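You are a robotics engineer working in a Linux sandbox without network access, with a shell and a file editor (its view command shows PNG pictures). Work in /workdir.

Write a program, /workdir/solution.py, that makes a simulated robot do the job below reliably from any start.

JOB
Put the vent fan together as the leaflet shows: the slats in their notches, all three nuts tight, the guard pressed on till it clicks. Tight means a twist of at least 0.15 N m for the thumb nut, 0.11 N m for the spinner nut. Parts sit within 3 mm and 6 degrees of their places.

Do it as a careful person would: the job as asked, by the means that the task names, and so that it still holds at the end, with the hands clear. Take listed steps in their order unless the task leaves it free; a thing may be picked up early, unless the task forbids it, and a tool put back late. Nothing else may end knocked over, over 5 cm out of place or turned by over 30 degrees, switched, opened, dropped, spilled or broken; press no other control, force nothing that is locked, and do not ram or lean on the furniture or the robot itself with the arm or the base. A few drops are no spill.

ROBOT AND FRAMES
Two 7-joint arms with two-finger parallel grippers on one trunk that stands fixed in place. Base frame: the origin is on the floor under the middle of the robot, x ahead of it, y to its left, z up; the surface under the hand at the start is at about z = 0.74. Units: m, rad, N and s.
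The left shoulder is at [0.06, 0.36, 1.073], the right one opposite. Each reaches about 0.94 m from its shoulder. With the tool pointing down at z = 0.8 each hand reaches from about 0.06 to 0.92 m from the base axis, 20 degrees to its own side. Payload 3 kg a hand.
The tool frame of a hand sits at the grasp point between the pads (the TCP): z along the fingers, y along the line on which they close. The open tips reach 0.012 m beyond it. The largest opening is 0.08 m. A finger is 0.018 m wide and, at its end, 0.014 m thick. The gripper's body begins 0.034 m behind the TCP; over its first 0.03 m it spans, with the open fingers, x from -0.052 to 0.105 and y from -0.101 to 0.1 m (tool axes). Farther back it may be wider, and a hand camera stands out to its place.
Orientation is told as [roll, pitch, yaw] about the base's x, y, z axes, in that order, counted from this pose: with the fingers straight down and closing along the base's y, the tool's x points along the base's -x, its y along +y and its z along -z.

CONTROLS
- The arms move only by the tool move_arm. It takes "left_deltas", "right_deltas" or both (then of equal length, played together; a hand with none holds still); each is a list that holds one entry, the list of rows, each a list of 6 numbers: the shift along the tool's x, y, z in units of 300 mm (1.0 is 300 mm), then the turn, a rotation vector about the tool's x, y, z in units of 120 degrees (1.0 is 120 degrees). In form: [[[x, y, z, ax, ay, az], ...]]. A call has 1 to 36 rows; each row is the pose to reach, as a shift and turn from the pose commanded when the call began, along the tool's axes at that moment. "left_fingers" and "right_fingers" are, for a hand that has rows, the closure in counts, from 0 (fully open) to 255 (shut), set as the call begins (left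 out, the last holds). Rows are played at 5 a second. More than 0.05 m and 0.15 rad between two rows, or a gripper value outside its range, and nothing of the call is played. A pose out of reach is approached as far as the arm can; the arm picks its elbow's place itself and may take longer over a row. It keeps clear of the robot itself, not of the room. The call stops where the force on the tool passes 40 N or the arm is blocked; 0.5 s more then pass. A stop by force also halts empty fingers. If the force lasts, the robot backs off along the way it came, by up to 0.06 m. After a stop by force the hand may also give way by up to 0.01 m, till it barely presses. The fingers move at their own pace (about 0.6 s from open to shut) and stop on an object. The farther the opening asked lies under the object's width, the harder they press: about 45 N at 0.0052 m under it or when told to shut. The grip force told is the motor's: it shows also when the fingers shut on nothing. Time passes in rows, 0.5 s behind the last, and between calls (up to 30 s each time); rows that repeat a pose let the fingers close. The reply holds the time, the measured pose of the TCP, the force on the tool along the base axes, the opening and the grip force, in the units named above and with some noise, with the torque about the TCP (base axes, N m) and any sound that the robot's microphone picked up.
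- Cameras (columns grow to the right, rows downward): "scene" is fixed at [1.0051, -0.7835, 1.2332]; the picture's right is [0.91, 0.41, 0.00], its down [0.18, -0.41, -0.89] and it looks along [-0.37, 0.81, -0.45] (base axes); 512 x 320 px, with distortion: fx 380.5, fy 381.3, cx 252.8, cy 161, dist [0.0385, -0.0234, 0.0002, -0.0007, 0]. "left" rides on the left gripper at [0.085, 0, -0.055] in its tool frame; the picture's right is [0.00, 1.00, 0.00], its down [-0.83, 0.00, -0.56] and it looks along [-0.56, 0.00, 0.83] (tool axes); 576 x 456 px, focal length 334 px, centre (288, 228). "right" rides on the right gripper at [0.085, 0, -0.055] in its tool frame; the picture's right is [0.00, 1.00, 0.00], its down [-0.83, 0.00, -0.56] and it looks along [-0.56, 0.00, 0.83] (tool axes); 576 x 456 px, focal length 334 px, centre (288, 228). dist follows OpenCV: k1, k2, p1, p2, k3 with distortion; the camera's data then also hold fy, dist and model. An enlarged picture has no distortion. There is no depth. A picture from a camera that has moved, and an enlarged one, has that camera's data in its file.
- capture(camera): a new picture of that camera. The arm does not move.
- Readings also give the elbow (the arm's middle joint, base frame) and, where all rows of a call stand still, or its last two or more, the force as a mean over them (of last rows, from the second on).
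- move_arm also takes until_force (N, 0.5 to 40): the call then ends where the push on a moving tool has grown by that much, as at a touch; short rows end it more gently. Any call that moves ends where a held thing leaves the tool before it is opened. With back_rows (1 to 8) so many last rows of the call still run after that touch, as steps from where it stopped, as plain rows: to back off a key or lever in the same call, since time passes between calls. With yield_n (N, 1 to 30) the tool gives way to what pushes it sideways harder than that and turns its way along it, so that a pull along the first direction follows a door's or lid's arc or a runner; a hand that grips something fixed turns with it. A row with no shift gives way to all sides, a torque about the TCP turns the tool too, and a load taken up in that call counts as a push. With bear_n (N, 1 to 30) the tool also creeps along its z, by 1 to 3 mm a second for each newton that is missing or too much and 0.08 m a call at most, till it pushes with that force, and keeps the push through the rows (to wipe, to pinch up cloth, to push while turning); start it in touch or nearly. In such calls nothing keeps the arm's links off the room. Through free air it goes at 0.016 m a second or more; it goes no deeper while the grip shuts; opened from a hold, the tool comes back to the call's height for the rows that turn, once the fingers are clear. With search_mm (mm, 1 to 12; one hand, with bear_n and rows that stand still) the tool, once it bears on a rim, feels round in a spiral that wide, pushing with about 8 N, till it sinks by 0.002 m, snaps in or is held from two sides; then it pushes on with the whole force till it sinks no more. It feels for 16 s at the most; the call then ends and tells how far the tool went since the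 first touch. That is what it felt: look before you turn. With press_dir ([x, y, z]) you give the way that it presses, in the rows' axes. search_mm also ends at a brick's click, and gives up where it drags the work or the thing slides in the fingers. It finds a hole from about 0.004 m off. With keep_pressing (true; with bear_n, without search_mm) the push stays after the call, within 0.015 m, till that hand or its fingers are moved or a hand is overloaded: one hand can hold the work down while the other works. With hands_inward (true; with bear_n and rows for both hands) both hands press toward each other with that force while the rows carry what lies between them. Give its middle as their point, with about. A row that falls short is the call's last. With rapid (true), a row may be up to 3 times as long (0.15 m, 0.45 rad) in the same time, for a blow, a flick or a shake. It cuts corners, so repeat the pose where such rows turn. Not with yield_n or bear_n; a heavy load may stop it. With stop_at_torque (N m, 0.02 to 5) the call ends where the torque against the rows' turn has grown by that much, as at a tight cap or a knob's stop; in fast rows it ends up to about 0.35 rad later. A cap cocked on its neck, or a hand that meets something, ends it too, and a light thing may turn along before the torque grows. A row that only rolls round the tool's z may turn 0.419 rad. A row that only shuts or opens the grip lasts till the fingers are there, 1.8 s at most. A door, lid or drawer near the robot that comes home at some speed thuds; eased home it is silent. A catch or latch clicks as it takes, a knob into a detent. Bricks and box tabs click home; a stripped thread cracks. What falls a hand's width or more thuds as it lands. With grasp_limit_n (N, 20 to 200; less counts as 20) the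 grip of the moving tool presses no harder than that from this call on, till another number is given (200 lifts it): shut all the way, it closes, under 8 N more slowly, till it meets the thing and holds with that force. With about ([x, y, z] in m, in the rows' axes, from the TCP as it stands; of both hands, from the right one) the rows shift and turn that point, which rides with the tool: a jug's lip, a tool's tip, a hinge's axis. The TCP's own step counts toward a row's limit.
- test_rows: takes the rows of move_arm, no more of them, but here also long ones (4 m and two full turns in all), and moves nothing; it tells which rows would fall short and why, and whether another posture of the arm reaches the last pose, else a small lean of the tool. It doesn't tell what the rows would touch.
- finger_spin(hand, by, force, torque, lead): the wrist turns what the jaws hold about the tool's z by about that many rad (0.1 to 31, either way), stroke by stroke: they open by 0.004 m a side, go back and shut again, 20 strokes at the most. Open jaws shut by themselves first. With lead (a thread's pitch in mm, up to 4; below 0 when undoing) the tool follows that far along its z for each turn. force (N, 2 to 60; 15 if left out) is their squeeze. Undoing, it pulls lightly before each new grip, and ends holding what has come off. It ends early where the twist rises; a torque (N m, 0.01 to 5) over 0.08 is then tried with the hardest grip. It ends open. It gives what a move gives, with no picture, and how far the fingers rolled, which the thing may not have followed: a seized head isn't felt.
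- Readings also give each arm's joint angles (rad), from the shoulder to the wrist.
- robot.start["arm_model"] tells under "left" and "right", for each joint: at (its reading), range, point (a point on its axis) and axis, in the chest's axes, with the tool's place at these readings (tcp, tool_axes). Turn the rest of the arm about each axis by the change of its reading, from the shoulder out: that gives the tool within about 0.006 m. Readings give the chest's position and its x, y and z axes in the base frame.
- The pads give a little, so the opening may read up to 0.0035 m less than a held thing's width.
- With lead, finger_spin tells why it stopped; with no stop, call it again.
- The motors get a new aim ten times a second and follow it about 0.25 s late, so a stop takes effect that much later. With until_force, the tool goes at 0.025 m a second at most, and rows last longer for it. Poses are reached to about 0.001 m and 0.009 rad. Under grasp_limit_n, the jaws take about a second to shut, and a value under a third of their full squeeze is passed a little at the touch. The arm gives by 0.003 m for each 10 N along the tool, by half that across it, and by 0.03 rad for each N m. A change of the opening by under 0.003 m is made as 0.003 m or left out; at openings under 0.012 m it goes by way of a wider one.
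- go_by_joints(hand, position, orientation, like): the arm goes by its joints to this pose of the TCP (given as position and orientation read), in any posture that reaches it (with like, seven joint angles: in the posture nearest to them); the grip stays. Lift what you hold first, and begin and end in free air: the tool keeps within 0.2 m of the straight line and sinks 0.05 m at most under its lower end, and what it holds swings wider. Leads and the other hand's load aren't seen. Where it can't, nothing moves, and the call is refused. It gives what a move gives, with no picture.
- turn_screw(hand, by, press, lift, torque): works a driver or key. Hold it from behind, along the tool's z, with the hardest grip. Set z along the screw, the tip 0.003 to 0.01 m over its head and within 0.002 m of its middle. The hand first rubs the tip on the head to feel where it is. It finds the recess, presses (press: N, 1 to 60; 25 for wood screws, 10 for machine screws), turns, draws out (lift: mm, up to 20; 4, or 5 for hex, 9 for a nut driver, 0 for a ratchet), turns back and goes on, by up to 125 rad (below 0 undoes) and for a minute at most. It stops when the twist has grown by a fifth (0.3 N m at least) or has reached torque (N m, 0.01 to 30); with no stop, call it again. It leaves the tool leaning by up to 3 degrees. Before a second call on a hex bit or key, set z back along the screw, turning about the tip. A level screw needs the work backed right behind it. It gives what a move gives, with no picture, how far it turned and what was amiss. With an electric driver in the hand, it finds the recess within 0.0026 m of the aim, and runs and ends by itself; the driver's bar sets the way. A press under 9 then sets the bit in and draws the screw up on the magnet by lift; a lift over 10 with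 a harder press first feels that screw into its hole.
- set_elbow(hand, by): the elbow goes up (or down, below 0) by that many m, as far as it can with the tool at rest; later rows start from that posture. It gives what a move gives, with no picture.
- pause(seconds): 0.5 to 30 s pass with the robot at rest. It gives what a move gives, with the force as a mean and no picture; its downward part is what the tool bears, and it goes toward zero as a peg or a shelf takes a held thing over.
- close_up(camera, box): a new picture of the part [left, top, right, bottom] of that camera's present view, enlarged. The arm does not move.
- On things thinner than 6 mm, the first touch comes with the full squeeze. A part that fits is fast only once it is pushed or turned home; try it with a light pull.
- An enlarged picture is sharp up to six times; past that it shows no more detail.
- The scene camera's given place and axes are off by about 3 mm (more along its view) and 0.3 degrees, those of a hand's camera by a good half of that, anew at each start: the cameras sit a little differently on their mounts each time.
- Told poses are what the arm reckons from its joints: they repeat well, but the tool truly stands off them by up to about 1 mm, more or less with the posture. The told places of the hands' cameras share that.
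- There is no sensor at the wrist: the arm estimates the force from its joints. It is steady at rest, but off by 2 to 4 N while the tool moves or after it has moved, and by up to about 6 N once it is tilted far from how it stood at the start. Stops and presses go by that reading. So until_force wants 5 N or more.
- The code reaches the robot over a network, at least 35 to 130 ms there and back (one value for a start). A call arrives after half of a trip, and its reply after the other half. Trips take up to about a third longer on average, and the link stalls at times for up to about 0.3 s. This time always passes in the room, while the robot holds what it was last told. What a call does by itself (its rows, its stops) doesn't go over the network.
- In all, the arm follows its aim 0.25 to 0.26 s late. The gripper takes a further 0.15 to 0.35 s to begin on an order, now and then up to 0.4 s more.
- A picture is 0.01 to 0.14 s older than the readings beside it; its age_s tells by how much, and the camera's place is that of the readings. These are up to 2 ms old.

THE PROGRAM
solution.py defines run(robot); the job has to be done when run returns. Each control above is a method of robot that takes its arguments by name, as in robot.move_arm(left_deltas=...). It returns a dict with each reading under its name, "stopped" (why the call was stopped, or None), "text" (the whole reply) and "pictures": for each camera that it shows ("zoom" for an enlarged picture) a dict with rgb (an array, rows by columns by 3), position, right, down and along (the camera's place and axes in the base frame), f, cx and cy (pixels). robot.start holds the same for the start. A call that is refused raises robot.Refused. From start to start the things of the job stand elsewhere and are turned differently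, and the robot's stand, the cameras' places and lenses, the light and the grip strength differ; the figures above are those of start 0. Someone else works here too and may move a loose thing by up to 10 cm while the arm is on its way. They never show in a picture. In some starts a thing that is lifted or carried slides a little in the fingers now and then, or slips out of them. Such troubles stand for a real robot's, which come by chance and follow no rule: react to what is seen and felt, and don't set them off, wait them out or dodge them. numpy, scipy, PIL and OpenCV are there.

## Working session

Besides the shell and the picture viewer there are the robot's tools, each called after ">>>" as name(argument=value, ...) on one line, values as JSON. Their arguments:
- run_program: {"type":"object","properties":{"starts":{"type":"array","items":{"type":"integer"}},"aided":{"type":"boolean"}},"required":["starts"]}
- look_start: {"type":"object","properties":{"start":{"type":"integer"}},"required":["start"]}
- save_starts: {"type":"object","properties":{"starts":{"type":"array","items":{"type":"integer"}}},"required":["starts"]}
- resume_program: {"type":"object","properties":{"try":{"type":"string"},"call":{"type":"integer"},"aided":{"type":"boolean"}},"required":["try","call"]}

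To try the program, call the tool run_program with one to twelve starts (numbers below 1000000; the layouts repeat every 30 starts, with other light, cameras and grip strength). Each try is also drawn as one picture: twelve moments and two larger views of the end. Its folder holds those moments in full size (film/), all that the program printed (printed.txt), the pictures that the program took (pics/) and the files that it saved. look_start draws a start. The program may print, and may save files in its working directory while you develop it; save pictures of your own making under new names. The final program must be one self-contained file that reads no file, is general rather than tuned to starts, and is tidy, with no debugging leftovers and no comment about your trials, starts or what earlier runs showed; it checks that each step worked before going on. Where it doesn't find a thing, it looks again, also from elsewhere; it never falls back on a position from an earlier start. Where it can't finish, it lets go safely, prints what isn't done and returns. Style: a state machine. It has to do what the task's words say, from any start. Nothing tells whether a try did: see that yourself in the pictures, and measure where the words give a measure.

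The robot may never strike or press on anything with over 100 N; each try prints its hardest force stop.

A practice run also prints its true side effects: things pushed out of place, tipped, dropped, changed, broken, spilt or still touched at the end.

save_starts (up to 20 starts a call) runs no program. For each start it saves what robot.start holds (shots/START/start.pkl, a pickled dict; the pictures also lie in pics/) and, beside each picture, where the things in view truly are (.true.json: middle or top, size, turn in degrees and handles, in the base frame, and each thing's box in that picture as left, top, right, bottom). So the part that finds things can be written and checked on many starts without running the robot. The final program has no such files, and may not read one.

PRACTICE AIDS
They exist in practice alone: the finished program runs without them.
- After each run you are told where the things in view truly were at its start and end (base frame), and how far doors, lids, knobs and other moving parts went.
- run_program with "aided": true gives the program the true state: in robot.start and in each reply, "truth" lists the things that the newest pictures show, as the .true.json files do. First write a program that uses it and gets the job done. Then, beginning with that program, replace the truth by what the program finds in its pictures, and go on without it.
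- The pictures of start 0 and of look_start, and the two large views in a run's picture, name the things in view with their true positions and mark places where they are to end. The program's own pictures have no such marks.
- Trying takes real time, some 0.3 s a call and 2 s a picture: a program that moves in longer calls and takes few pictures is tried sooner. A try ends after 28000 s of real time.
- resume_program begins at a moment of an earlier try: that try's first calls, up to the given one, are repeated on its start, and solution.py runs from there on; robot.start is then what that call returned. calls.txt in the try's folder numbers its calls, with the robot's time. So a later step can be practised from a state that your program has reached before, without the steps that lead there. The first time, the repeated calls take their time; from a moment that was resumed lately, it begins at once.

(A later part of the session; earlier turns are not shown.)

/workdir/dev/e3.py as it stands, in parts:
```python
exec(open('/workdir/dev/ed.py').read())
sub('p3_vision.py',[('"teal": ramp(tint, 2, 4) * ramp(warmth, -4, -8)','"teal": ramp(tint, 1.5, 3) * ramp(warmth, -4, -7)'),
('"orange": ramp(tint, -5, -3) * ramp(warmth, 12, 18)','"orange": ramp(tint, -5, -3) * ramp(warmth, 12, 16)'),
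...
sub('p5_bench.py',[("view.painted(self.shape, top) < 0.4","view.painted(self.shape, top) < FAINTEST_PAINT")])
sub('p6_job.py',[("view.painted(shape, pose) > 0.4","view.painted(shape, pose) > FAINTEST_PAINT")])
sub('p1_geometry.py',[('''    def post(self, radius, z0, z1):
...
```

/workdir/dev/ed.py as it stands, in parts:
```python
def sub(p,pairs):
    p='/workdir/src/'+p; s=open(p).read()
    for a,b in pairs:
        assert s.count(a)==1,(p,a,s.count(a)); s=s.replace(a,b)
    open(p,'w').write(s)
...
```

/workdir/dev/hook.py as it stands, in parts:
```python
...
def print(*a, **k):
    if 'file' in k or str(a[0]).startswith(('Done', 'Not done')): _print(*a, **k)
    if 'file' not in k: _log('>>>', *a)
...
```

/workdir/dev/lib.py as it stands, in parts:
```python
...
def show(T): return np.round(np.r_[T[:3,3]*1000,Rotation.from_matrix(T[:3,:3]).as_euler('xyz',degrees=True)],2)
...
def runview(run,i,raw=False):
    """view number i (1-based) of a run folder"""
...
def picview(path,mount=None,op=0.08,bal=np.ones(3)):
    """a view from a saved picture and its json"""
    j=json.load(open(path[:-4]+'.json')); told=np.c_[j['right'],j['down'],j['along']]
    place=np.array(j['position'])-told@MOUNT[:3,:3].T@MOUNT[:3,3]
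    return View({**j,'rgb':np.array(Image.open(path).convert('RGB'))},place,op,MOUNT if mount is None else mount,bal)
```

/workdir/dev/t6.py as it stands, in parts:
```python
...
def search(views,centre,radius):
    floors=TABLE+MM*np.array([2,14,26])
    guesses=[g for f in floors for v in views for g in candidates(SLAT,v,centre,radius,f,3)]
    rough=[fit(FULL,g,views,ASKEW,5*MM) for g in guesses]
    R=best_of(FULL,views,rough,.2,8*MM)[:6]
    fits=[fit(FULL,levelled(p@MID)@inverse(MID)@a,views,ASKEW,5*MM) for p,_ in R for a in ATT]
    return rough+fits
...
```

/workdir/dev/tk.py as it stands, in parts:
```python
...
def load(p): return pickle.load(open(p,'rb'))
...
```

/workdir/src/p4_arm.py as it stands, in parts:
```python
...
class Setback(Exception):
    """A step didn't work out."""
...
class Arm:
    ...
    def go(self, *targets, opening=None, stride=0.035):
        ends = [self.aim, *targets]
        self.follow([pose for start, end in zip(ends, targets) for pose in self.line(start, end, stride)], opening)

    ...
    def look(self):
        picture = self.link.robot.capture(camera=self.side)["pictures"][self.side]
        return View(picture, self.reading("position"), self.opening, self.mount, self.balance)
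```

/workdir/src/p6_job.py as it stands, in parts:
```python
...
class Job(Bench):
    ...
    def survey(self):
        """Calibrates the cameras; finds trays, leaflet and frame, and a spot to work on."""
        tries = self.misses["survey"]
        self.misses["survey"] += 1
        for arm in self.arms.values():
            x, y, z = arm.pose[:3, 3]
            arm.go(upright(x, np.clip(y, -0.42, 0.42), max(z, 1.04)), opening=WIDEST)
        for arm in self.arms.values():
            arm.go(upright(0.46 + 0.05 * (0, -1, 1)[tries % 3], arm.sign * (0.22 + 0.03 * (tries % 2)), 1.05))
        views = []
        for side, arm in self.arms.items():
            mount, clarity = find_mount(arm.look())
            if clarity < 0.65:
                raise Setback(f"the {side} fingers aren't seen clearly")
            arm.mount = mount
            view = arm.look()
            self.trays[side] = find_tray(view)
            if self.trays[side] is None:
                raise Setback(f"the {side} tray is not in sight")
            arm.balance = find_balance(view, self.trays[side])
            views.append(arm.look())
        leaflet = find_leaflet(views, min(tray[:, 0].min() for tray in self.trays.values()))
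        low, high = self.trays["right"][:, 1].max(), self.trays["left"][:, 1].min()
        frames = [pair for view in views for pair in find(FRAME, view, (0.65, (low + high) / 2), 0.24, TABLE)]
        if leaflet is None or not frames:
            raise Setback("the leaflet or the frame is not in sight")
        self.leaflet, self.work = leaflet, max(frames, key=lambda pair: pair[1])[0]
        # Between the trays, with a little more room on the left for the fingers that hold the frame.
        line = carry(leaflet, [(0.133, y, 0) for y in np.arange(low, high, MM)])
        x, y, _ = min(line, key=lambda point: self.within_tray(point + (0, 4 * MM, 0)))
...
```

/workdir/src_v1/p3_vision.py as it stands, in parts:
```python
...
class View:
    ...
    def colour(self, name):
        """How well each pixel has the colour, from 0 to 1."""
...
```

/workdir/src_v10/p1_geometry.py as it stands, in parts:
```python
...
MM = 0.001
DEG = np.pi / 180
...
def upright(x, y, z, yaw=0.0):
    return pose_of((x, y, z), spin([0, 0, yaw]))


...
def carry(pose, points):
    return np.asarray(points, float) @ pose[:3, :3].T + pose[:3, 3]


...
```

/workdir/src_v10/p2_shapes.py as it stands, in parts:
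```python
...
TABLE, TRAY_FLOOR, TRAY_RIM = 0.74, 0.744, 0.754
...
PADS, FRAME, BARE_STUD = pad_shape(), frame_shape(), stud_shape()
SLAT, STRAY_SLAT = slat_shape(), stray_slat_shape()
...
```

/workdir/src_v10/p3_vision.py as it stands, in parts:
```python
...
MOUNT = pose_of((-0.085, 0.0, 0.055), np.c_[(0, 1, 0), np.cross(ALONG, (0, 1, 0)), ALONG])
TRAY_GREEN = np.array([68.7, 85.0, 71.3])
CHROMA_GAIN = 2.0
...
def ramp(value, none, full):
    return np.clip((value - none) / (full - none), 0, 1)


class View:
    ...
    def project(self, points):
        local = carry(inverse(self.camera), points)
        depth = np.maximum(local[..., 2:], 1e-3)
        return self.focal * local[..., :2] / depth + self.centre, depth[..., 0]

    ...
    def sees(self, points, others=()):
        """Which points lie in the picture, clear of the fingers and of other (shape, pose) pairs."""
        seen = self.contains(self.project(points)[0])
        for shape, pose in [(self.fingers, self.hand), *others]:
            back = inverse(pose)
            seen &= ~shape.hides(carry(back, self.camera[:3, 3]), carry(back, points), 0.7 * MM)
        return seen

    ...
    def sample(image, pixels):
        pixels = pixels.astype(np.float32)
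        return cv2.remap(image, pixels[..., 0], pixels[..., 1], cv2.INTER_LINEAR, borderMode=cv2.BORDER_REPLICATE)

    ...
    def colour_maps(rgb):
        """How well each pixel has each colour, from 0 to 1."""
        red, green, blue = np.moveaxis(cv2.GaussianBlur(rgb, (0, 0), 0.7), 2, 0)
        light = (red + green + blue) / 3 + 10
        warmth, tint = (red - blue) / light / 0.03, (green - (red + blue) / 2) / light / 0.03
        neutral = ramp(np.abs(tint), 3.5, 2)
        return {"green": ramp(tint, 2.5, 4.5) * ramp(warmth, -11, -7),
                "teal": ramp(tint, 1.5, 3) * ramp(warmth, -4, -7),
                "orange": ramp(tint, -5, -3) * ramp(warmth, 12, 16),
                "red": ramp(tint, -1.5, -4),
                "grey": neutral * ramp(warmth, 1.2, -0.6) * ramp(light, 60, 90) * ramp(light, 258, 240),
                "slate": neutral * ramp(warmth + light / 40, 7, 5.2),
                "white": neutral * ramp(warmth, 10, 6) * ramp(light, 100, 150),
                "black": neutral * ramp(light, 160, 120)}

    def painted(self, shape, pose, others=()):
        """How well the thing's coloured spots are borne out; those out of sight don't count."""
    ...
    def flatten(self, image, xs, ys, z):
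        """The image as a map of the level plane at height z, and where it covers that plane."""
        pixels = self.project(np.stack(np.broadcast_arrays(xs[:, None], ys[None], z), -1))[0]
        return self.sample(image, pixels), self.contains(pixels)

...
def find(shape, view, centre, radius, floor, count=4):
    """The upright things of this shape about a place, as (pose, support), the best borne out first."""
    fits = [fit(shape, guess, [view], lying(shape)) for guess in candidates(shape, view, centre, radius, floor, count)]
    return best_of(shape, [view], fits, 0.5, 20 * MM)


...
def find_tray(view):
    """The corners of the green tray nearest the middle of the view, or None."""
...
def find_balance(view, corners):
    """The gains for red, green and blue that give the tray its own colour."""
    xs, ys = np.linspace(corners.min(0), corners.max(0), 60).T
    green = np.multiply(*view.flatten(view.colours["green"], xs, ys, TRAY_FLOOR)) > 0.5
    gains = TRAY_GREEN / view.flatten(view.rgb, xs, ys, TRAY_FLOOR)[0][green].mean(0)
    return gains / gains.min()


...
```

View /workdir/pics/f25.png

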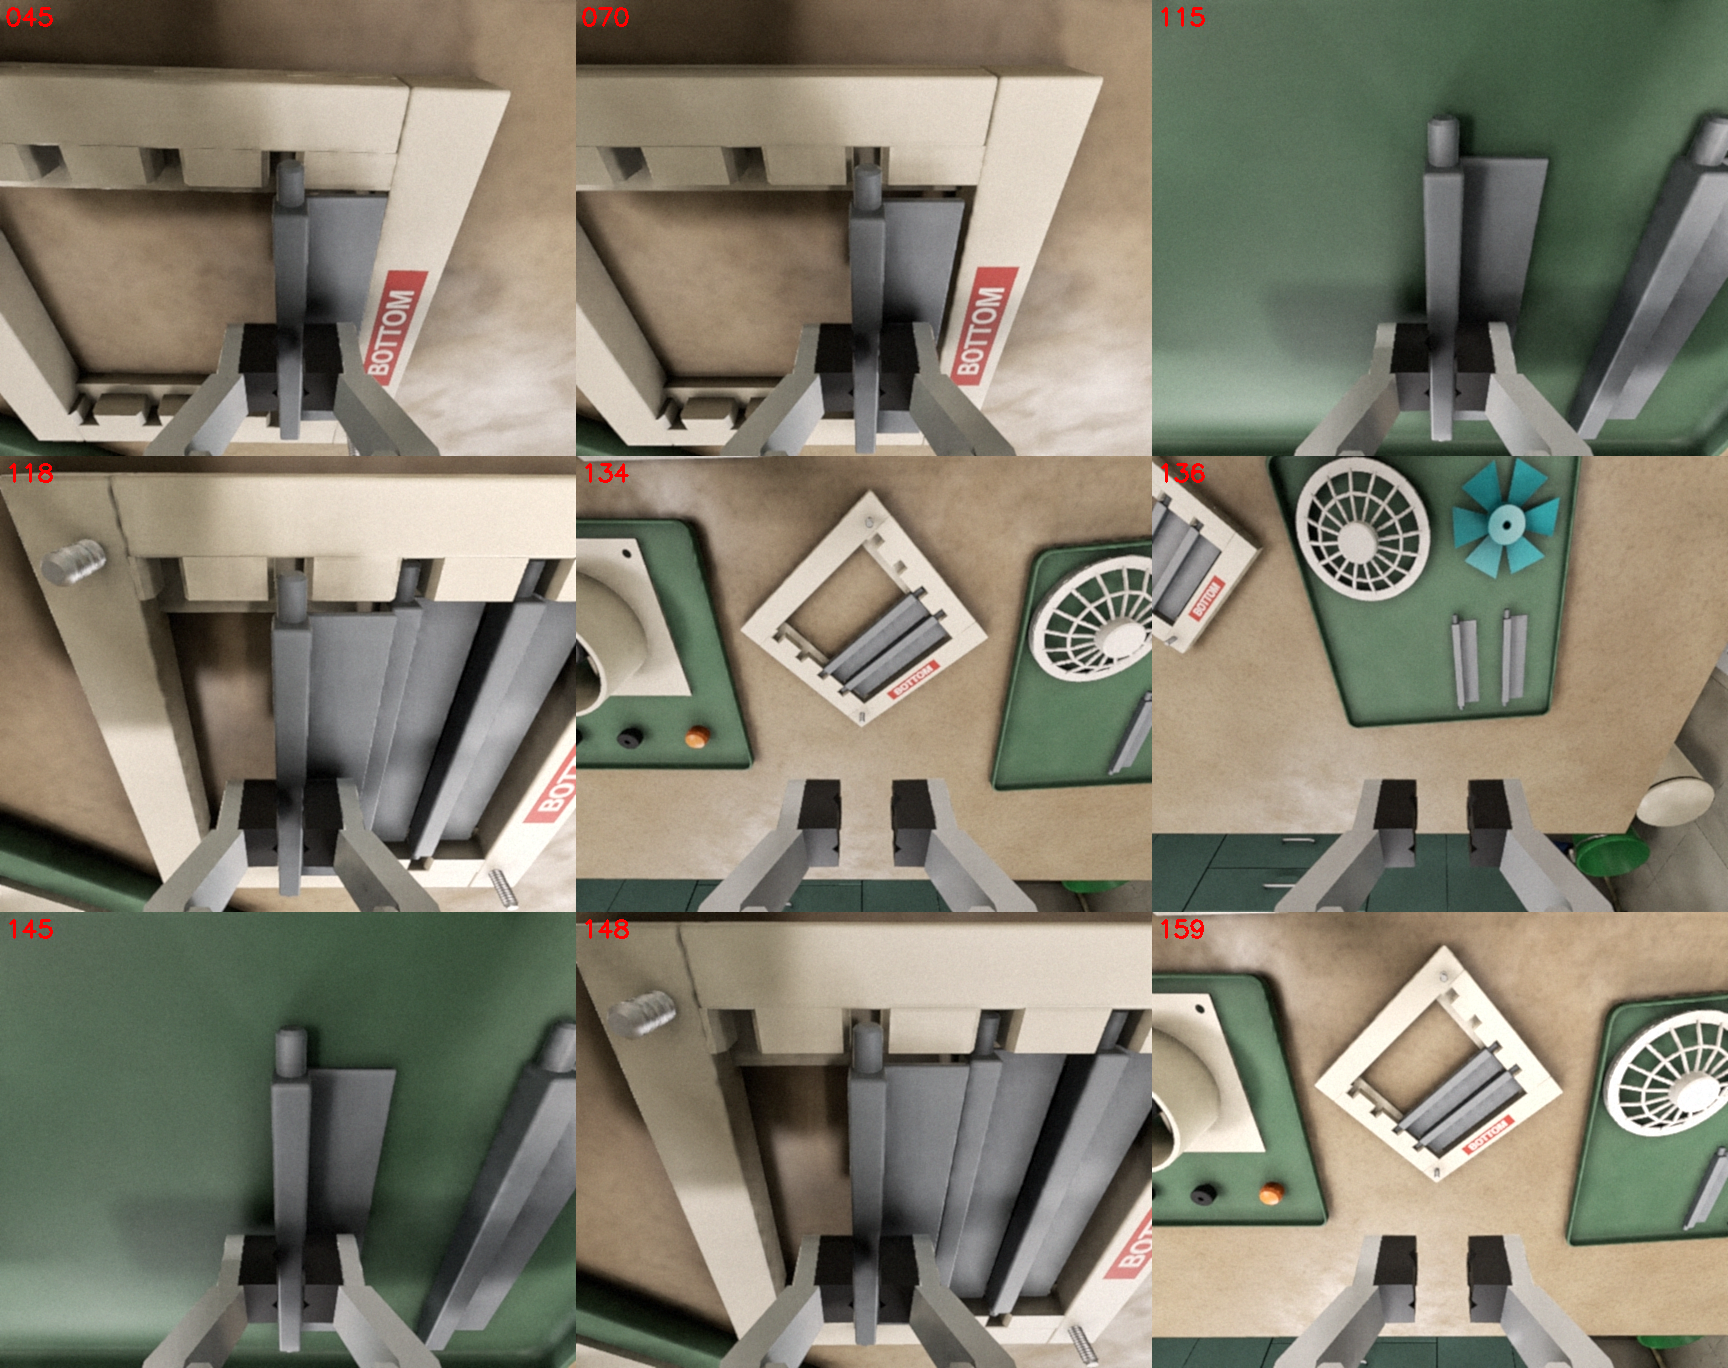

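```bash
cd /workdir && cat > dev/tl.py <<'EOF'
import sys
exec(open('/workdir/dev/lib.py').read())
d=f'/workdir/runs/{sys.argv[1]}/'; a,b=int(sys.argv[2]),int(sys.argv[3])
calls=[l.split() for l in open(d+'calls.txt')]
fs=iter(sorted((f for f in glob.glob(d+'pics/*.png') if '/000_' not in f),key=lambda f:int(f.split('/')[-1].split('_')[0])))
last=0;out=''
for c in calls:
    f=next(fs) if c[3]=='capture' else None
    if a<=int(c[0])<=b:
        out+=f"\n#{c[0]} {f.split('/')[-1]} {show(picview(f).hand).round(0)[[0,1,2,5]]} then " if f else f'{float(c[1])-last:.1f} '
    last=float(c[1])
print(out)
EOF
python dev/tl.py 052_start25 34 260
```

```text
#34 042_left.png [775.  60. 761.   5.] then 4.3 
#36 045_left.png [ 660. -102.  777.  -45.] then 1.0 3.6 2.2 0.8 1.2 2.2 2.5 
#44 055_left.png [ 595. -132.  979.    0.] then 3.2 
#46 057_left.png [ 657.  149. 1030.    0.] then 3.7 
#48 060_left.png [777.  59. 875.   5.] then 6.3 
#50 063_left.png [777.  60. 775.   5.] then 1.2 2.0 1.2 
#54 067_left.png [776.  60. 760.   5.] then 4.3 
#56 070_left.png [ 659. -105.  776.  -47.] then 1.4 2.3 0.8 1.6 3.0 
#62 077_left.png [ 592. -134.  980.   -0.] then 1.5 
#64 079_left.png [ 593. -134.  980.   -0.] then 3.1 
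#66 082_left.png [ 657.  149. 1030.   -0.] then 3.8 
#68 084_left.png [780. 116. 875.   5.] then 6.3 
#70 087_left.png [780. 116. 775.   5.] then 1.1 2.1 1.0 
#74 091_left.png [779. 116. 762.   5.] then 4.3 
#76 094_left.png [ 646. -132.  777.  -46.] then 1.4 2.1 0.8 1.6 3.1 
#82 101_left.png [ 592. -134.  980.    0.] then 1.4 
#84 103_left.png [ 592. -134.  979.   -0.] then 3.3 
#86 105_left.png [ 657.  149. 1030.   -0.] then 3.7 
#88 108_left.png [776. 171. 875.   5.] then 6.3 
#90 110_left.png [775. 170. 775.   5.] then 1.1 2.0 1.2 
#94 115_left.png [775. 171. 761.   5.] then 5.0 1.0 
#97 118_left.png [ 625. -150.  778.  -47.] then 1.4 2.0 0.8 1.1 1.2 4.8 1.5 2.4 0.8 1.6 2.2 3.0 
#110 134_left.png [ 592. -134.  980.    0.] then 3.2 
#112 136_left.png [ 657.  150. 1030.   -0.] then 4.0 
#114 138_left.png [777. 171. 875.   5.] then 6.3 
#116 141_left.png [777. 171. 775.   5.] then 1.1 2.0 1.2 
#120 145_left.png [776. 171. 761.   5.] then 4.9 1.0 
#123 148_left.png [ 626. -151.  776.  -47.] then 1.0 4.8 1.2 2.3 0.8 1.2 2.2 3.1 
#132 159_left.png [ 593. -134.  980.    0.] then 3.2 
#134 161_left.png [ 658.  150. 1030.    0.] then 4.0 
#136 163_left.png [778. 171. 875.   6.] then 6.3 
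#138 166_left.png [777. 171. 775.   6.] then 1.2 2.0 1.2 
#142 170_left.png [777. 170. 761.   6.] then 4.9 1.0 
#145 173_left.png [ 625. -151.  777.  -47.] then 1.4 2.0 0.9 1.6 3.0 
#151 180_left.png [ 592. -134.  980.    0.] then 1.4 
#153 182_left.png [ 593. -134.  980.    0.] then 3.0 
#155 184_left.png [ 657.  148. 1030.    0.] then 3.9 
#157 187_left.png [771. 225. 875.   5.] then 6.3 
#159 189_left.png [770. 226. 775.   5.] then 1.1 2.1 1.0 
#163 193_left.png [769. 226. 761.   5.] then 4.9 1.7 0.8 1.0 2.0 2.2 
#170 201_left.png [ 558. -208.  981.    0.] then 1.5 
#172 203_left.png [ 558. -128.  980.    0.] then 29.4 
#174 206_left.png [ 603. -169.  880.  -47.] then 6.3 
#176 208_left.png [ 605. -170.  780.  -47.] then 1.2 1.7 4.8 1.0 2.3 1.8 0.8 1.3 1.2 2.1 4.6 
#188 221_left.png [ 522. -193.  979.   -0.] then 1.4 
#190 223_left.png [ 589. -149.  980.   -0.] then 32.2 3.2 
#193 227_left.png [ 637. -145.  879.  133.] then 6.3 
#195 229_left.png [ 636. -143.  780.  133.] then 1.2 2.3 1.0 1.0 0.8 4.9 1.6 2.6 0.8 1.3 2.2 4.8 1.6 
#209 244_left.png [ 593. -134.  980.    0.] then 3.4 
#211 246_left.png [ 658.  149. 1030.    0.] then 4.1 
#213 249_left.png [774. 226. 875.   5.] then 6.3 
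#215 251_left.png [773. 226. 775.   5.] then 2.0 3.4 
#218 254_left.png [ 604. -127.  979.    0.] then 3.2 
#220 256_left.png [ 658.  149. 1030.    0.] then 3.9 
#222 258_left.png [766. 140. 874.   3.] then 6.3 
#224 261_left.png [765. 141. 775.   3.] then 1.1 2.0 1.3 
#228 265_left.png [765. 141. 761.   3.] then 4.7 
#230 267_left.png [ 637. -144.  777.  -48.] then 1.3 2.4 0.8 1.2 3.1 
#236 273_left.png [ 604. -128.  980.    0.] then 1.4 
#238 275_left.png [ 604. -127.  980.   -0.] then 4.7 2.6 
#241 279_right.png [ 605. -127.  980.    0.] then 3.0 
#243 281_right.png [ 639. -391. 1030.    0.] then 6.3 
#245 283_right.png [ 643. -395.  938.   90.] then 6.3 
#247 285_right.png [ 643. -395.  838.   90.] then 1.2 3.9 1.7 
#251 290_right.png [ 642. -394.  786.   90.] then 4.3 
#253 292_right.png [ 655. -126.  816.  132.] then 1.0 4.0 1.9 0.9 1.2 1.8 3.4 
```

```bash
cd /workdir && cat > dev/cast.py <<'EOF'
exec(open('/workdir/dev/lib.py').read())
import re
def raw(v,pts): return v.sample(cv2.GaussianBlur(np.float32(v.rgb),(0,0),0.7),v.project(pts)[0][None])[0]
def wt(c):
    r,g,b=np.asarray(c,float).T; l=(r+g+b)/3+10
    return np.array([l,(r-b)/l/.03,(g-(r+b)/2)/l/.03]).T
D={}
for f in sorted(glob.glob('/workdir/runs/04[2-8]*/log.txt')+glob.glob('/workdir/runs/05*/log.txt')):
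    run=f.split('/')[3]; L=open(f).read()
    m=re.search(r'find SLAT v=(\d+)',L); fr=re.search(r'find FRAME v=(\d+) \[(\S+) (\S+) \S+ \S+ \S+ (\S+)',L)
    if not m or not fr: continue
    P=[upright(float(a)*MM,float(b)*MM,TRAY_FLOOR,float(c)*DEG) for a,b,c in re.findall(r'\[(\S+) (\S+) 744\.\d \S+ \S+ (\S+) q=(?:1|0\.9)',re.search(r'find SLAT.*',L)[0])][:4]
    if '143' in run: P=[upright(x*MM,y*MM,TRAY_FLOOR,-4.1*DEG) for x,y in ((813,78.3),(816.9,133.3),(820.8,188.4),(825,243.4))]
    if not P: continue
    v=runview(run,int(m[1])); s=runview(run,int(fr[1]))
    if v is None or s is None: continue
    T=upright(float(fr[2])*MM,float(fr[3])*MM,TABLE,float(fr[4])*DEG)
    pts=carry(T,FRAME.spots[0][1]); pts=pts[s.sees(pts)]
    corners=find_tray(runview(run,int(fr[1])-1)); 
    xs, ys = np.linspace(corners.min(0), corners.max(0), 60).T
    u=runview(run,int(fr[1])-1); green = np.multiply(*u.flatten(u.colours["green"], xs, ys, TRAY_FLOOR)) > 0.5
    px=u.flatten(u.rgb, xs, ys, TRAY_FLOOR)[0][green].astype(float)
    D[run]=dict(slat=np.median(np.vstack([raw(v,carry(p,SLAT.spots[0][1])) for p in P]),0),bal=v.bal,frame=np.median(raw(s,pts),0),tray=px,
                table=np.median(s.rgb.reshape(-1,3),0),P=P,view=int(m[1]),fv=int(fr[1]))
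pickle.dump(D,open('/workdir/dev/cast.pkl','wb'))
A={k:wt([d[k] for d in D.values()]) for k in ('slat','frame','table')}
A['tray']=wt([d['tray'].mean(0) for d in D.values()])
now=wt([d['slat']*d['bal'] for d in D.values()]); print(len(D),'now',now.mean(0),now.std(0),now.min(0),now.max(0)); print('raw',A['slat'].mean(0),A['slat'].std(0))
for k in ('frame','table','tray'):
    for c,n in ((1,'warm'),(2,'tint')):
        x,y=A[k][:,c],A['slat'][:,c]; p=np.polyfit(x,y,1); r=y-np.polyval(p,x); print(k,n,'mean',x.mean().round(2),'slope',p[0].round(2),'res',r.std().round(2),np.abs(r).max().round(2),'diff',(y-x).std().round(2),(y-x).min().round(1),(y-x).max().round(1))
print(np.sort(now[:,1]).round(1))
EOF
python dev/cast.py
```

```text
63 now [179.81783756  -1.67032075  -0.30500698] [22.18374632  0.69121912  0.69413721] [134.68612226  -3.31954172  -1.44500631] [249.76290152   1.05784007   1.58862293]
raw [174.81961112  -1.00491491  -0.07347118] [20.7784097   1.47533676  0.37476263]
frame warm mean 2.06 slope 0.71 res 1.24 4.56 diff 1.28 -7.8 1.0
frame tint mean 0.3 slope 0.99 res 0.24 0.94 diff 0.24 -1.3 0.1
table warm mean 8.92 slope 0.71 res 0.98 2.19 diff 1.08 -12.1 -7.6
table tint mean 0.96 slope 0.67 res 0.22 0.66 diff 0.26 -1.9 -0.5
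tray warm mean -0.31 slope 0.79 res 0.68 3.02 diff 0.77 -3.4 1.7
tray tint mean 6.18 slope 0.21 res 0.34 0.95 diff 0.7 -7.3 -4.5
[-3.3 -3.2 -3.2 -2.7 -2.6 -2.5 -2.4 -2.4 -2.3 -2.3 -2.3 -2.3 -2.2 -2.1 -2.1 -2.1 -2.1 -2.  -2.  -2.  -1.9 -1.9 -1.9 -1.8 -1.8 -1.8 -1.7 -1.7 -1.7 -1.7 -1.7 -1.6 -1.6 -1.6 -1.6 -1.6 -1.6 -1.6 -1.5
 -1.5 -1.5 -1.4 -1.4 -1.4 -1.4 -1.3 -1.3 -1.3 -1.2 -1.2 -1.2 -1.1 -1.1 -1.1 -1.  -1.  -1.  -0.9 -0.8 -0.7 -0.6 -0.4  1.1]
```

```bash
cd /workdir && cp -r src src_v11 && cat > dev/coltest.py <<'EOF'
exec(open('/workdir/dev/lib.py').read())
import re
D=pickle.load(open('/workdir/dev/cast.pkl','rb')); tag=sys.argv[1]; R={}
for run,d in D.items():
    L=open(f'/workdir/runs/{run}/log.txt').read(); V=pickle.load(open(f'/workdir/runs/{run}/views.pkl','rb')); r=R[run]={'tray':{},'find':{}}
    last=int(re.findall(r'find FRAME v=(\d+)',L)[1]); bal={}
    sides={int(n):s for n,s in re.findall(r"PIC (\d+) \{'camera': '(\w+)'",L)}
    for i in range(1,last+1):
        if np.allclose(V[i-1][3],MOUNT): continue
        v=runview(run,i); v.colours=v.colour_maps(np.float32(v.rgb)); t=find_tray(v); r['tray'][i]=t
        if t is not None: bal[sides[i]]=find_balance(v,t)
    seen=set()
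    for sh,i in re.findall(r'find (\w+) v=(\d+)',L):
        if sh in seen: continue
        seen.add(sh); v=runview(run,int(i)); v.colours=v.colour_maps(np.float32(np.minimum(v.rgb*bal[sides[int(i)]],255)))
        c=v.hand[:2,3]+(0.05,0); S=globals()[sh]
        f=find(S,v,(0.65,0),0.24,TABLE) if sh=='FRAME' else find(S,v,c,0.24,TRAY_FLOOR,12)
        r['find'][sh]=[(T[:2,3]*1e3,q,v.painted(S,T)) for T,q in f if q>0.75]
pickle.dump(R,open(f'/workdir/dev/col_{tag}.pkl','wb'))
EOF
(timeout 570 python dev/coltest.py old > /tmp/old.log 2>&1 &) ; sleep 3; cat > /tmp/e.py <<'EOF'
exec(open('/workdir/dev/ed.py').read())
sub('p3_vision.py',[('TRAY_GREEN = np.array([68.7, 85.0, 71.3])','TRAY_RED_TO_BLUE = 0.964'),
('"green": ramp(tint, 2.5, 4.5)','"green": ramp(tint, 2.2, 3.8)'),
('ramp(warmth, 1.2, -0.6)','ramp(warmth, 2.4, 0.4)'),
('''    """The gains for red, green and blue that give the tray its own colour."""''','''    """The gains for red, green and blue that make the tray look neither warmer nor cooler than it is."""'''),
('''    gains = TRAY_GREEN / view.flatten(view.rgb, xs, ys, TRAY_FLOOR)[0][green].mean(0)
''','''    red, _, blue = view.flatten(view.rgb, xs, ys, TRAY_FLOOR)[0][green].mean(0)
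    gains = (TRAY_RED_TO_BLUE * blue / red) ** np.array([1, 0.5, 0])
''')])
sub('p6_job.py',[('''            arm.go(upright(0.46 + 0.05 * (0, -1, 1)[tries % 3], arm.sign''','''            arm.go(upright((0.46, 0.51, 0.41)[tries % 3], arm.sign'''),
('''            self.trays[side] = find_tray(view)
            if self.trays[side] is None:
                raise Setback(f"the {side} tray is not in sight")
            arm.balance = find_balance(view, self.trays[side])
            views.append(arm.look())
''','''            tray = find_tray(view)
            if tray is not None:
                self.trays[side], arm.balance = tray, find_balance(view, tray)
            views.append(arm.look())
        if len(self.trays) < 2:
            raise Setback("a tray is not in sight")
''')])
EOF
python /tmp/e.py; time timeout 560 python dev/coltest.py new; cat /tmp/old.log; ls dev/col_*
```

```text
dev/col_new.pkl
dev/col_old.pkl
real	4m23.917s
user	4m7.641s
sys	0m11.508s
```

```bash
cd /workdir && ls && ls src src_v11 dev && diff -r src src_v11; cat dev/coltest.py
```

```text
__pycache__
build.sh
dev
mont.py
pics
runs
shots
solution.py
solution_final_v11.py
solution_final_v9.py
src
src_v1
src_v10
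src_v11
src_v2
src_v3
src_v4
src_v5
src_v6
src_v7
src_v8
src_v9
start0
dev:
askew.pkl
askew2.pkl
askew_old.pkl
base.py
bench_case.py
c1.py
c2.py
c3.py
c4.py
case_views.pkl
cast.pkl
cast.py
col_new.pkl
col_old.pkl
coltest.py
cut.sh
dig.py
drop.py
drops.py
e1.py
e10.py
e11.py
e12.py
e2.py
e3.py
e4.py
e5.py
e6.py
e7.py
e8.py
e9.py
ed.py
elbow.py
feedchk.py
g143.py
h1.py
h2.py
holes.py
hook.py
lay.py
leaf.py
lib.py
m22.py
m23.py
m23b.py
margins.py
mnt.pkl
mnt.py
mnt2.py
mounts.pkl
paints.py
reach.py
s1.py
s2.py
s3.py
s4.py
s5.py
s6.py
s7.py
s8.py
slatobs.pkl
slips.py
strokes.py
t1.py
t10.py
t11.py
t12.py
t2.py
t3.py
t4.py
t5.py
t6.py
t7.py
t8.py
t9.py
tk.py
tl.py
tw.sh
twist.py
v1.py
v2.py
v3.py
x1.py
x2.py
x3.py
x4.py
x5.py
x6.py
x7.py

src:
p1_geometry.py
p2_shapes.py
p3_vision.py
p4_arm.py
p5_bench.py
p6_job.py

src_v11:
p1_geometry.py
p2_shapes.py
p3_vision.py
p4_arm.py
p5_bench.py
p6_job.py
diff -r src/p3_vision.py src_v11/p3_vision.py
7c7
< TRAY_RED_TO_BLUE = 0.964
---
> TRAY_GREEN = np.array([68.7, 85.0, 71.3])
62c62
<         return {"green": ramp(tint, 2.2, 3.8) * ramp(warmth, -11, -7),
---
>         return {"green": ramp(tint, 2.5, 4.5) * ramp(warmth, -11, -7),
66c66
<                 "grey": neutral * ramp(warmth, 2.4, 0.4) * ramp(light, 60, 90) * ramp(light, 258, 240),
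---
>                 "grey": neutral * ramp(warmth, 1.2, -0.6) * ramp(light, 60, 90) * ramp(light, 258, 240),
257c257
<     """The gains for red, green and blue that make the tray look neither warmer nor cooler than it is."""
---
>     """The gains for red, green and blue that give the tray its own colour."""
260,261c260
<     red, _, blue = view.flatten(view.rgb, xs, ys, TRAY_FLOOR)[0][green].mean(0)
<     gains = (TRAY_RED_TO_BLUE * blue / red) ** np.array([1, 0.5, 0])
---
>     gains = TRAY_GREEN / view.flatten(view.rgb, xs, ys, TRAY_FLOOR)[0][green].mean(0)
diff -r src/p6_job.py src_v11/p6_job.py
43c43
<             arm.go(upright((0.46, 0.51, 0.41)[tries % 3], arm.sign * (0.22 + 0.03 * (tries % 2)), 1.05))
---
>             arm.go(upright(0.46 + 0.05 * (0, -1, 1)[tries % 3], arm.sign * (0.22 + 0.03 * (tries % 2)), 1.05))
51,53c51,54
<             tray = find_tray(view)
<             if tray is not None:
<                 self.trays[side], arm.balance = tray, find_balance(view, tray)
---
>             self.trays[side] = find_tray(view)
>             if self.trays[side] is None:
>                 raise Setback(f"the {side} tray is not in sight")
>             arm.balance = find_balance(view, self.trays[side])
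55,56d55
<         if len(self.trays) < 2:
<             raise Setback("a tray is not in sight")
exec(open('/workdir/dev/lib.py').read())
import re
D=pickle.load(open('/workdir/dev/cast.pkl','rb')); tag=sys.argv[1]; R={}
for run,d in D.items():
    L=open(f'/workdir/runs/{run}/log.txt').read(); V=pickle.load(open(f'/workdir/runs/{run}/views.pkl','rb')); r=R[run]={'tray':{},'find':{}}
    last=int(re.findall(r'find FRAME v=(\d+)',L)[1]); bal={}
    sides={int(n):s for n,s in re.findall(r"PIC (\d+) \{'camera': '(\w+)'",L)}
    for i in range(1,last+1):
        if np.allclose(V[i-1][3],MOUNT): continue
        v=runview(run,i); v.colours=v.colour_maps(np.float32(v.rgb)); t=find_tray(v); r['tray'][i]=t
        if t is not None: bal[sides[i]]=find_balance(v,t)
    seen=set()
    for sh,i in re.findall(r'find (\w+) v=(\d+)',L):
        if sh in seen: continue
        seen.add(sh); v=runview(run,int(i)); v.colours=v.colour_maps(np.float32(np.minimum(v.rgb*bal[sides[int(i)]],255)))
        c=v.hand[:2,3]+(0.05,0); S=globals()[sh]
        f=find(S,v,(0.65,0),0.24,TABLE) if sh=='FRAME' else find(S,v,c,0.24,TRAY_FLOOR,12)
        r['find'][sh]=[(T[:2,3]*1e3,q,v.painted(S,T)) for T,q in f if q>0.75]
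pickle.dump(R,open(f'/workdir/dev/col_{tag}.pkl','wb'))
```

```bash
cd /workdir && cat > dev/colcmp.py <<'E'
import pickle, numpy as np
A=pickle.load(open('/workdir/dev/col_old.pkl','rb')); B=pickle.load(open('/workdir/dev/col_new.pkl','rb'))
print(len(A),len(B))
for run in A:
    a,b=A[run],B[run]
    s=run+' '
    for v in a['tray']:
        ta,tb=a['tray'][v],b['tray'][v]
        if ta is None or tb is None: s+=f" v{v}:{'-' if ta is None else '+'}{'-' if tb is None else '+'}"
        else:
            d=np.abs(np.array(ta)-np.array(tb)).max()*1e3
            if d>1.0: s+=f" v{v}:d{d:.1f}"
    for sh in a['find']:
        fa,fb=a['find'][sh],b['find'][sh]
        f=lambda F:' '.join(f'{q:.2f}/{p:.2f}' for _,q,p in F)
        if len(fa)!=len(fb) or any(min(x[2],y[2])<0.6 for x,y in zip(fa,fb)):
            s+=f"\n    {sh}: old {f(fa)} | new {f(fb)}"
    print(s)
E
python dev/colcmp.py
```

```text
63 63
042_start17  v2:d298.0 v3:d298.0 v5:d1.1
042_start20  v2:d1.6 v5:d2.5 v6:d2.4
    FRAME: old 0.99/0.81 | new 0.99/0.49
042_start94  v2:d1.1
    FRAME: old 0.90/0.53 | new 0.90/0.66
042_start95  v2:d1.3 v6:d282.0
    FRAME: old 0.80/0.69 | new 0.80/0.58
    WHEEL: old  | new 1.00/0.46
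043_start120  v2:d1.1 v3:d1.3
    FRAME: old 0.94/0.67 | new 0.94/0.55
043_start121  v2:d2.0 v3:d2.0
    FRAME: old 0.94/0.75 | new 0.94/0.54
043_start122 
043_start123  v2:d1.6 v3:d1.9 v5:d1.1
043_start124  v2:d1.1 v5:d1.8 v6:d1.5
    FRAME: old 0.95/0.49 | new 0.95/0.62
    HOUSING: old 0.93/0.95 | new 
043_start125  v2:d2.1 v3:d1.3 v5:d280.0
    FRAME: old 0.84/0.73 | new 0.84/0.50
044_start126  v2:d2.0 v3:d2.0 v5:d1.4
044_start127  v2:d1.0
044_start128  v3:d1.6 v5:d280.0
    FRAME: old 0.97/0.47 | new 0.97/0.53
044_start129  v2:d1.0 v3:d1.2 v5:d280.9
    FRAME: old 0.87/0.40 | new 0.87/0.42
    SLAT: old 0.98/0.48 | new 1.00/0.21 1.00/0.21 0.98/0.57
    WHEEL: old 1.00/0.22 | new 1.00/0.20
045_start130  v3:d1.2 v6:d1.7
045_start131  v2:d1.2 v5:d284.0 v6:d2.0
    FRAME: old 0.94/0.68 | new 0.94/0.57
045_start132  v5:d2.0 v6:d276.0
045_start133  v3:d1.9 v5:d1.0 v6:d1.1
    FRAME: old 0.96/0.49 | new 0.96/0.50
045_start134  v5:d2.4 v6:d278.9
045_start135  v3:d1.3
    WHEEL: old 1.00/0.25 | new 1.00/0.62
045_start136 
    FRAME: old 1.00/0.69 | new 1.00/0.59
045_start138  v5:d1.8 v6:d2.0
045_start139  v2:d301.7 v3:d3.4 v5:d1.3 v6:d1.5
    FRAME: old 0.99/0.80 | new 0.99/0.57
045_start141  v3:d1.8
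046_start139  v2:d301.7 v3:d303.3 v6:d1.4
    FRAME: old 0.98/0.81 | new 0.98/0.57
    WHEEL: old 1.00/0.30 | new 1.00/0.87
046_start151  v2:d300.0 v3:d300.0 v5:d2.0 v6:d2.0
046_start152  v5:d280.0 v6:d280.0
046_start155  v2:d1.0 v5:d2.2 v6:d282.0
    WHEEL: old  | new 1.00/0.61
046_start46  v3:d1.2 v6:d280.0
    FRAME: old 1.00/0.45 | new 1.00/0.46
046_start47  v2:d2.0 v3:d2.0
046_start48  v6:d1.4
046_start49  v2:d1.6 v3:d1.8 v5:d2.0 v6:d2.0
    FRAME: old 0.98/0.68 | new 0.98/0.40
    WHEEL: old 1.00/0.44 | new 1.00/1.00
    SPINNER: old 0.87/0.60 | new 0.87/0.60
046_start50  v2:d1.2 v3:d1.5 v5:d2.0 v6:d2.0
    FRAME: old 1.00/0.92 | new 1.00/0.59
046_start51  v3:d1.3 v5:d278.0 v6:d2.0
047_start100  v6:d2.2
    FRAME: old 0.86/0.67 | new 0.86/0.50
    HOUSING: old 0.93/0.91 | new 
047_start102  v3:d304.0
    FRAME: old 0.99/0.43 | new 0.99/0.65
047_start103  v5:d1.6 v6:d1.0
    FRAME: old 0.95/0.74 | new 0.95/0.59
047_start109  v3:d304.0 v5:d1.5 v6:d1.7
    FRAME: old 0.95/0.62 | new 0.95/0.48
    WHEEL: old 1.00/0.56 | new 1.00/0.89
047_start72  v2:d2.0 v5:d280.0 v6:d2.0
047_start73  v2:d1.9 v3:d1.6
    FRAME: old 0.97/0.64 | new 0.97/0.57
    WHEEL: old 1.00/0.36 | new 1.00/0.45
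047_start79  v2:d2.0 v3:d306.0
047_start80  v2:d1.3 v3:d1.7 v5:d2.0 v6:d2.0
    FRAME: old 1.00/0.44 | new 1.00/0.55
048_start156  v2:d298.0 v3:d2.0 v5:d1.1 v6:d1.1
048_start157 
    WHEEL: old 1.00/0.26 | new 1.00/0.31
    SPINNER: old 0.82/0.54 | new 0.82/0.53
048_start158  v5:d2.0 v6:d2.0
048_start162  v2:d304.0 v3:d2.0
048_start163  v2:d1.5 v3:d1.8 v5:-+ v6:d1.1 v9:d7.3 v10:d7.4 v11:d7.4
    FRAME: old 0.90/0.24 | new 0.90/0.34
048_start170  v2:d1.2 v5:d1.1 v6:d280.4
    FRAME: old 1.00/0.46 | new 1.00/0.46
048_start193  v2:d1.4 v3:d1.1 v5:d1.6 v6:d2.0
    FRAME: old 0.96/0.67 | new 0.96/0.60
048_start73  v2:d1.6 v3:d1.4 v5:d1.7 v6:d1.3
    FRAME: old 0.96/0.65 | new 0.96/0.58
    WHEEL: old 1.00/0.37 | new 1.00/0.47
051_start113  v6:d1.2
051_start143  v2:-+ v3:d1.1 v7:-- v13:d1.0
    SLAT: old 1.00/0.49 1.00/0.32 0.79/0.50 | new 1.00/0.86 1.00/0.99 1.00/0.98 0.97/0.90
051_start173  v2:d1.3 v3:d1.7
051_start22  v2:d2.0 v3:d2.0 v5:d2.5
    WHEEL: old 1.00/0.25 | new 1.00/0.24
051_start229  v2:d1.5
    FRAME: old 0.95/0.43 | new 0.95/0.41
051_start23  v2:d2.3 v3:d1.2 v5:d1.2
051_start259  v2:d303.8 v3:d3.4 v5:d1.3 v6:d1.6
051_start52  v2:d1.1 v5:d1.0
051_start53  v5:d2.0 v6:-+
051_start55  v2:d4.2 v3:d1.7 v5:d2.0 v6:d2.0
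    FRAME: old 1.00/0.77 | new 1.00/0.46
    WHEEL: old 1.00/0.57 | new 1.00/1.00
051_start56  v2:d1.0 v3:d1.7
    FRAME: old 1.00/0.72 | new 1.00/0.53
051_start83  v2:d1.0 v3:d1.1 v5:d1.4 v6:d1.3
053_start25  v3:d1.4 v6:d282.0
    FRAME: old 0.99/0.49 | new 0.99/0.60
```

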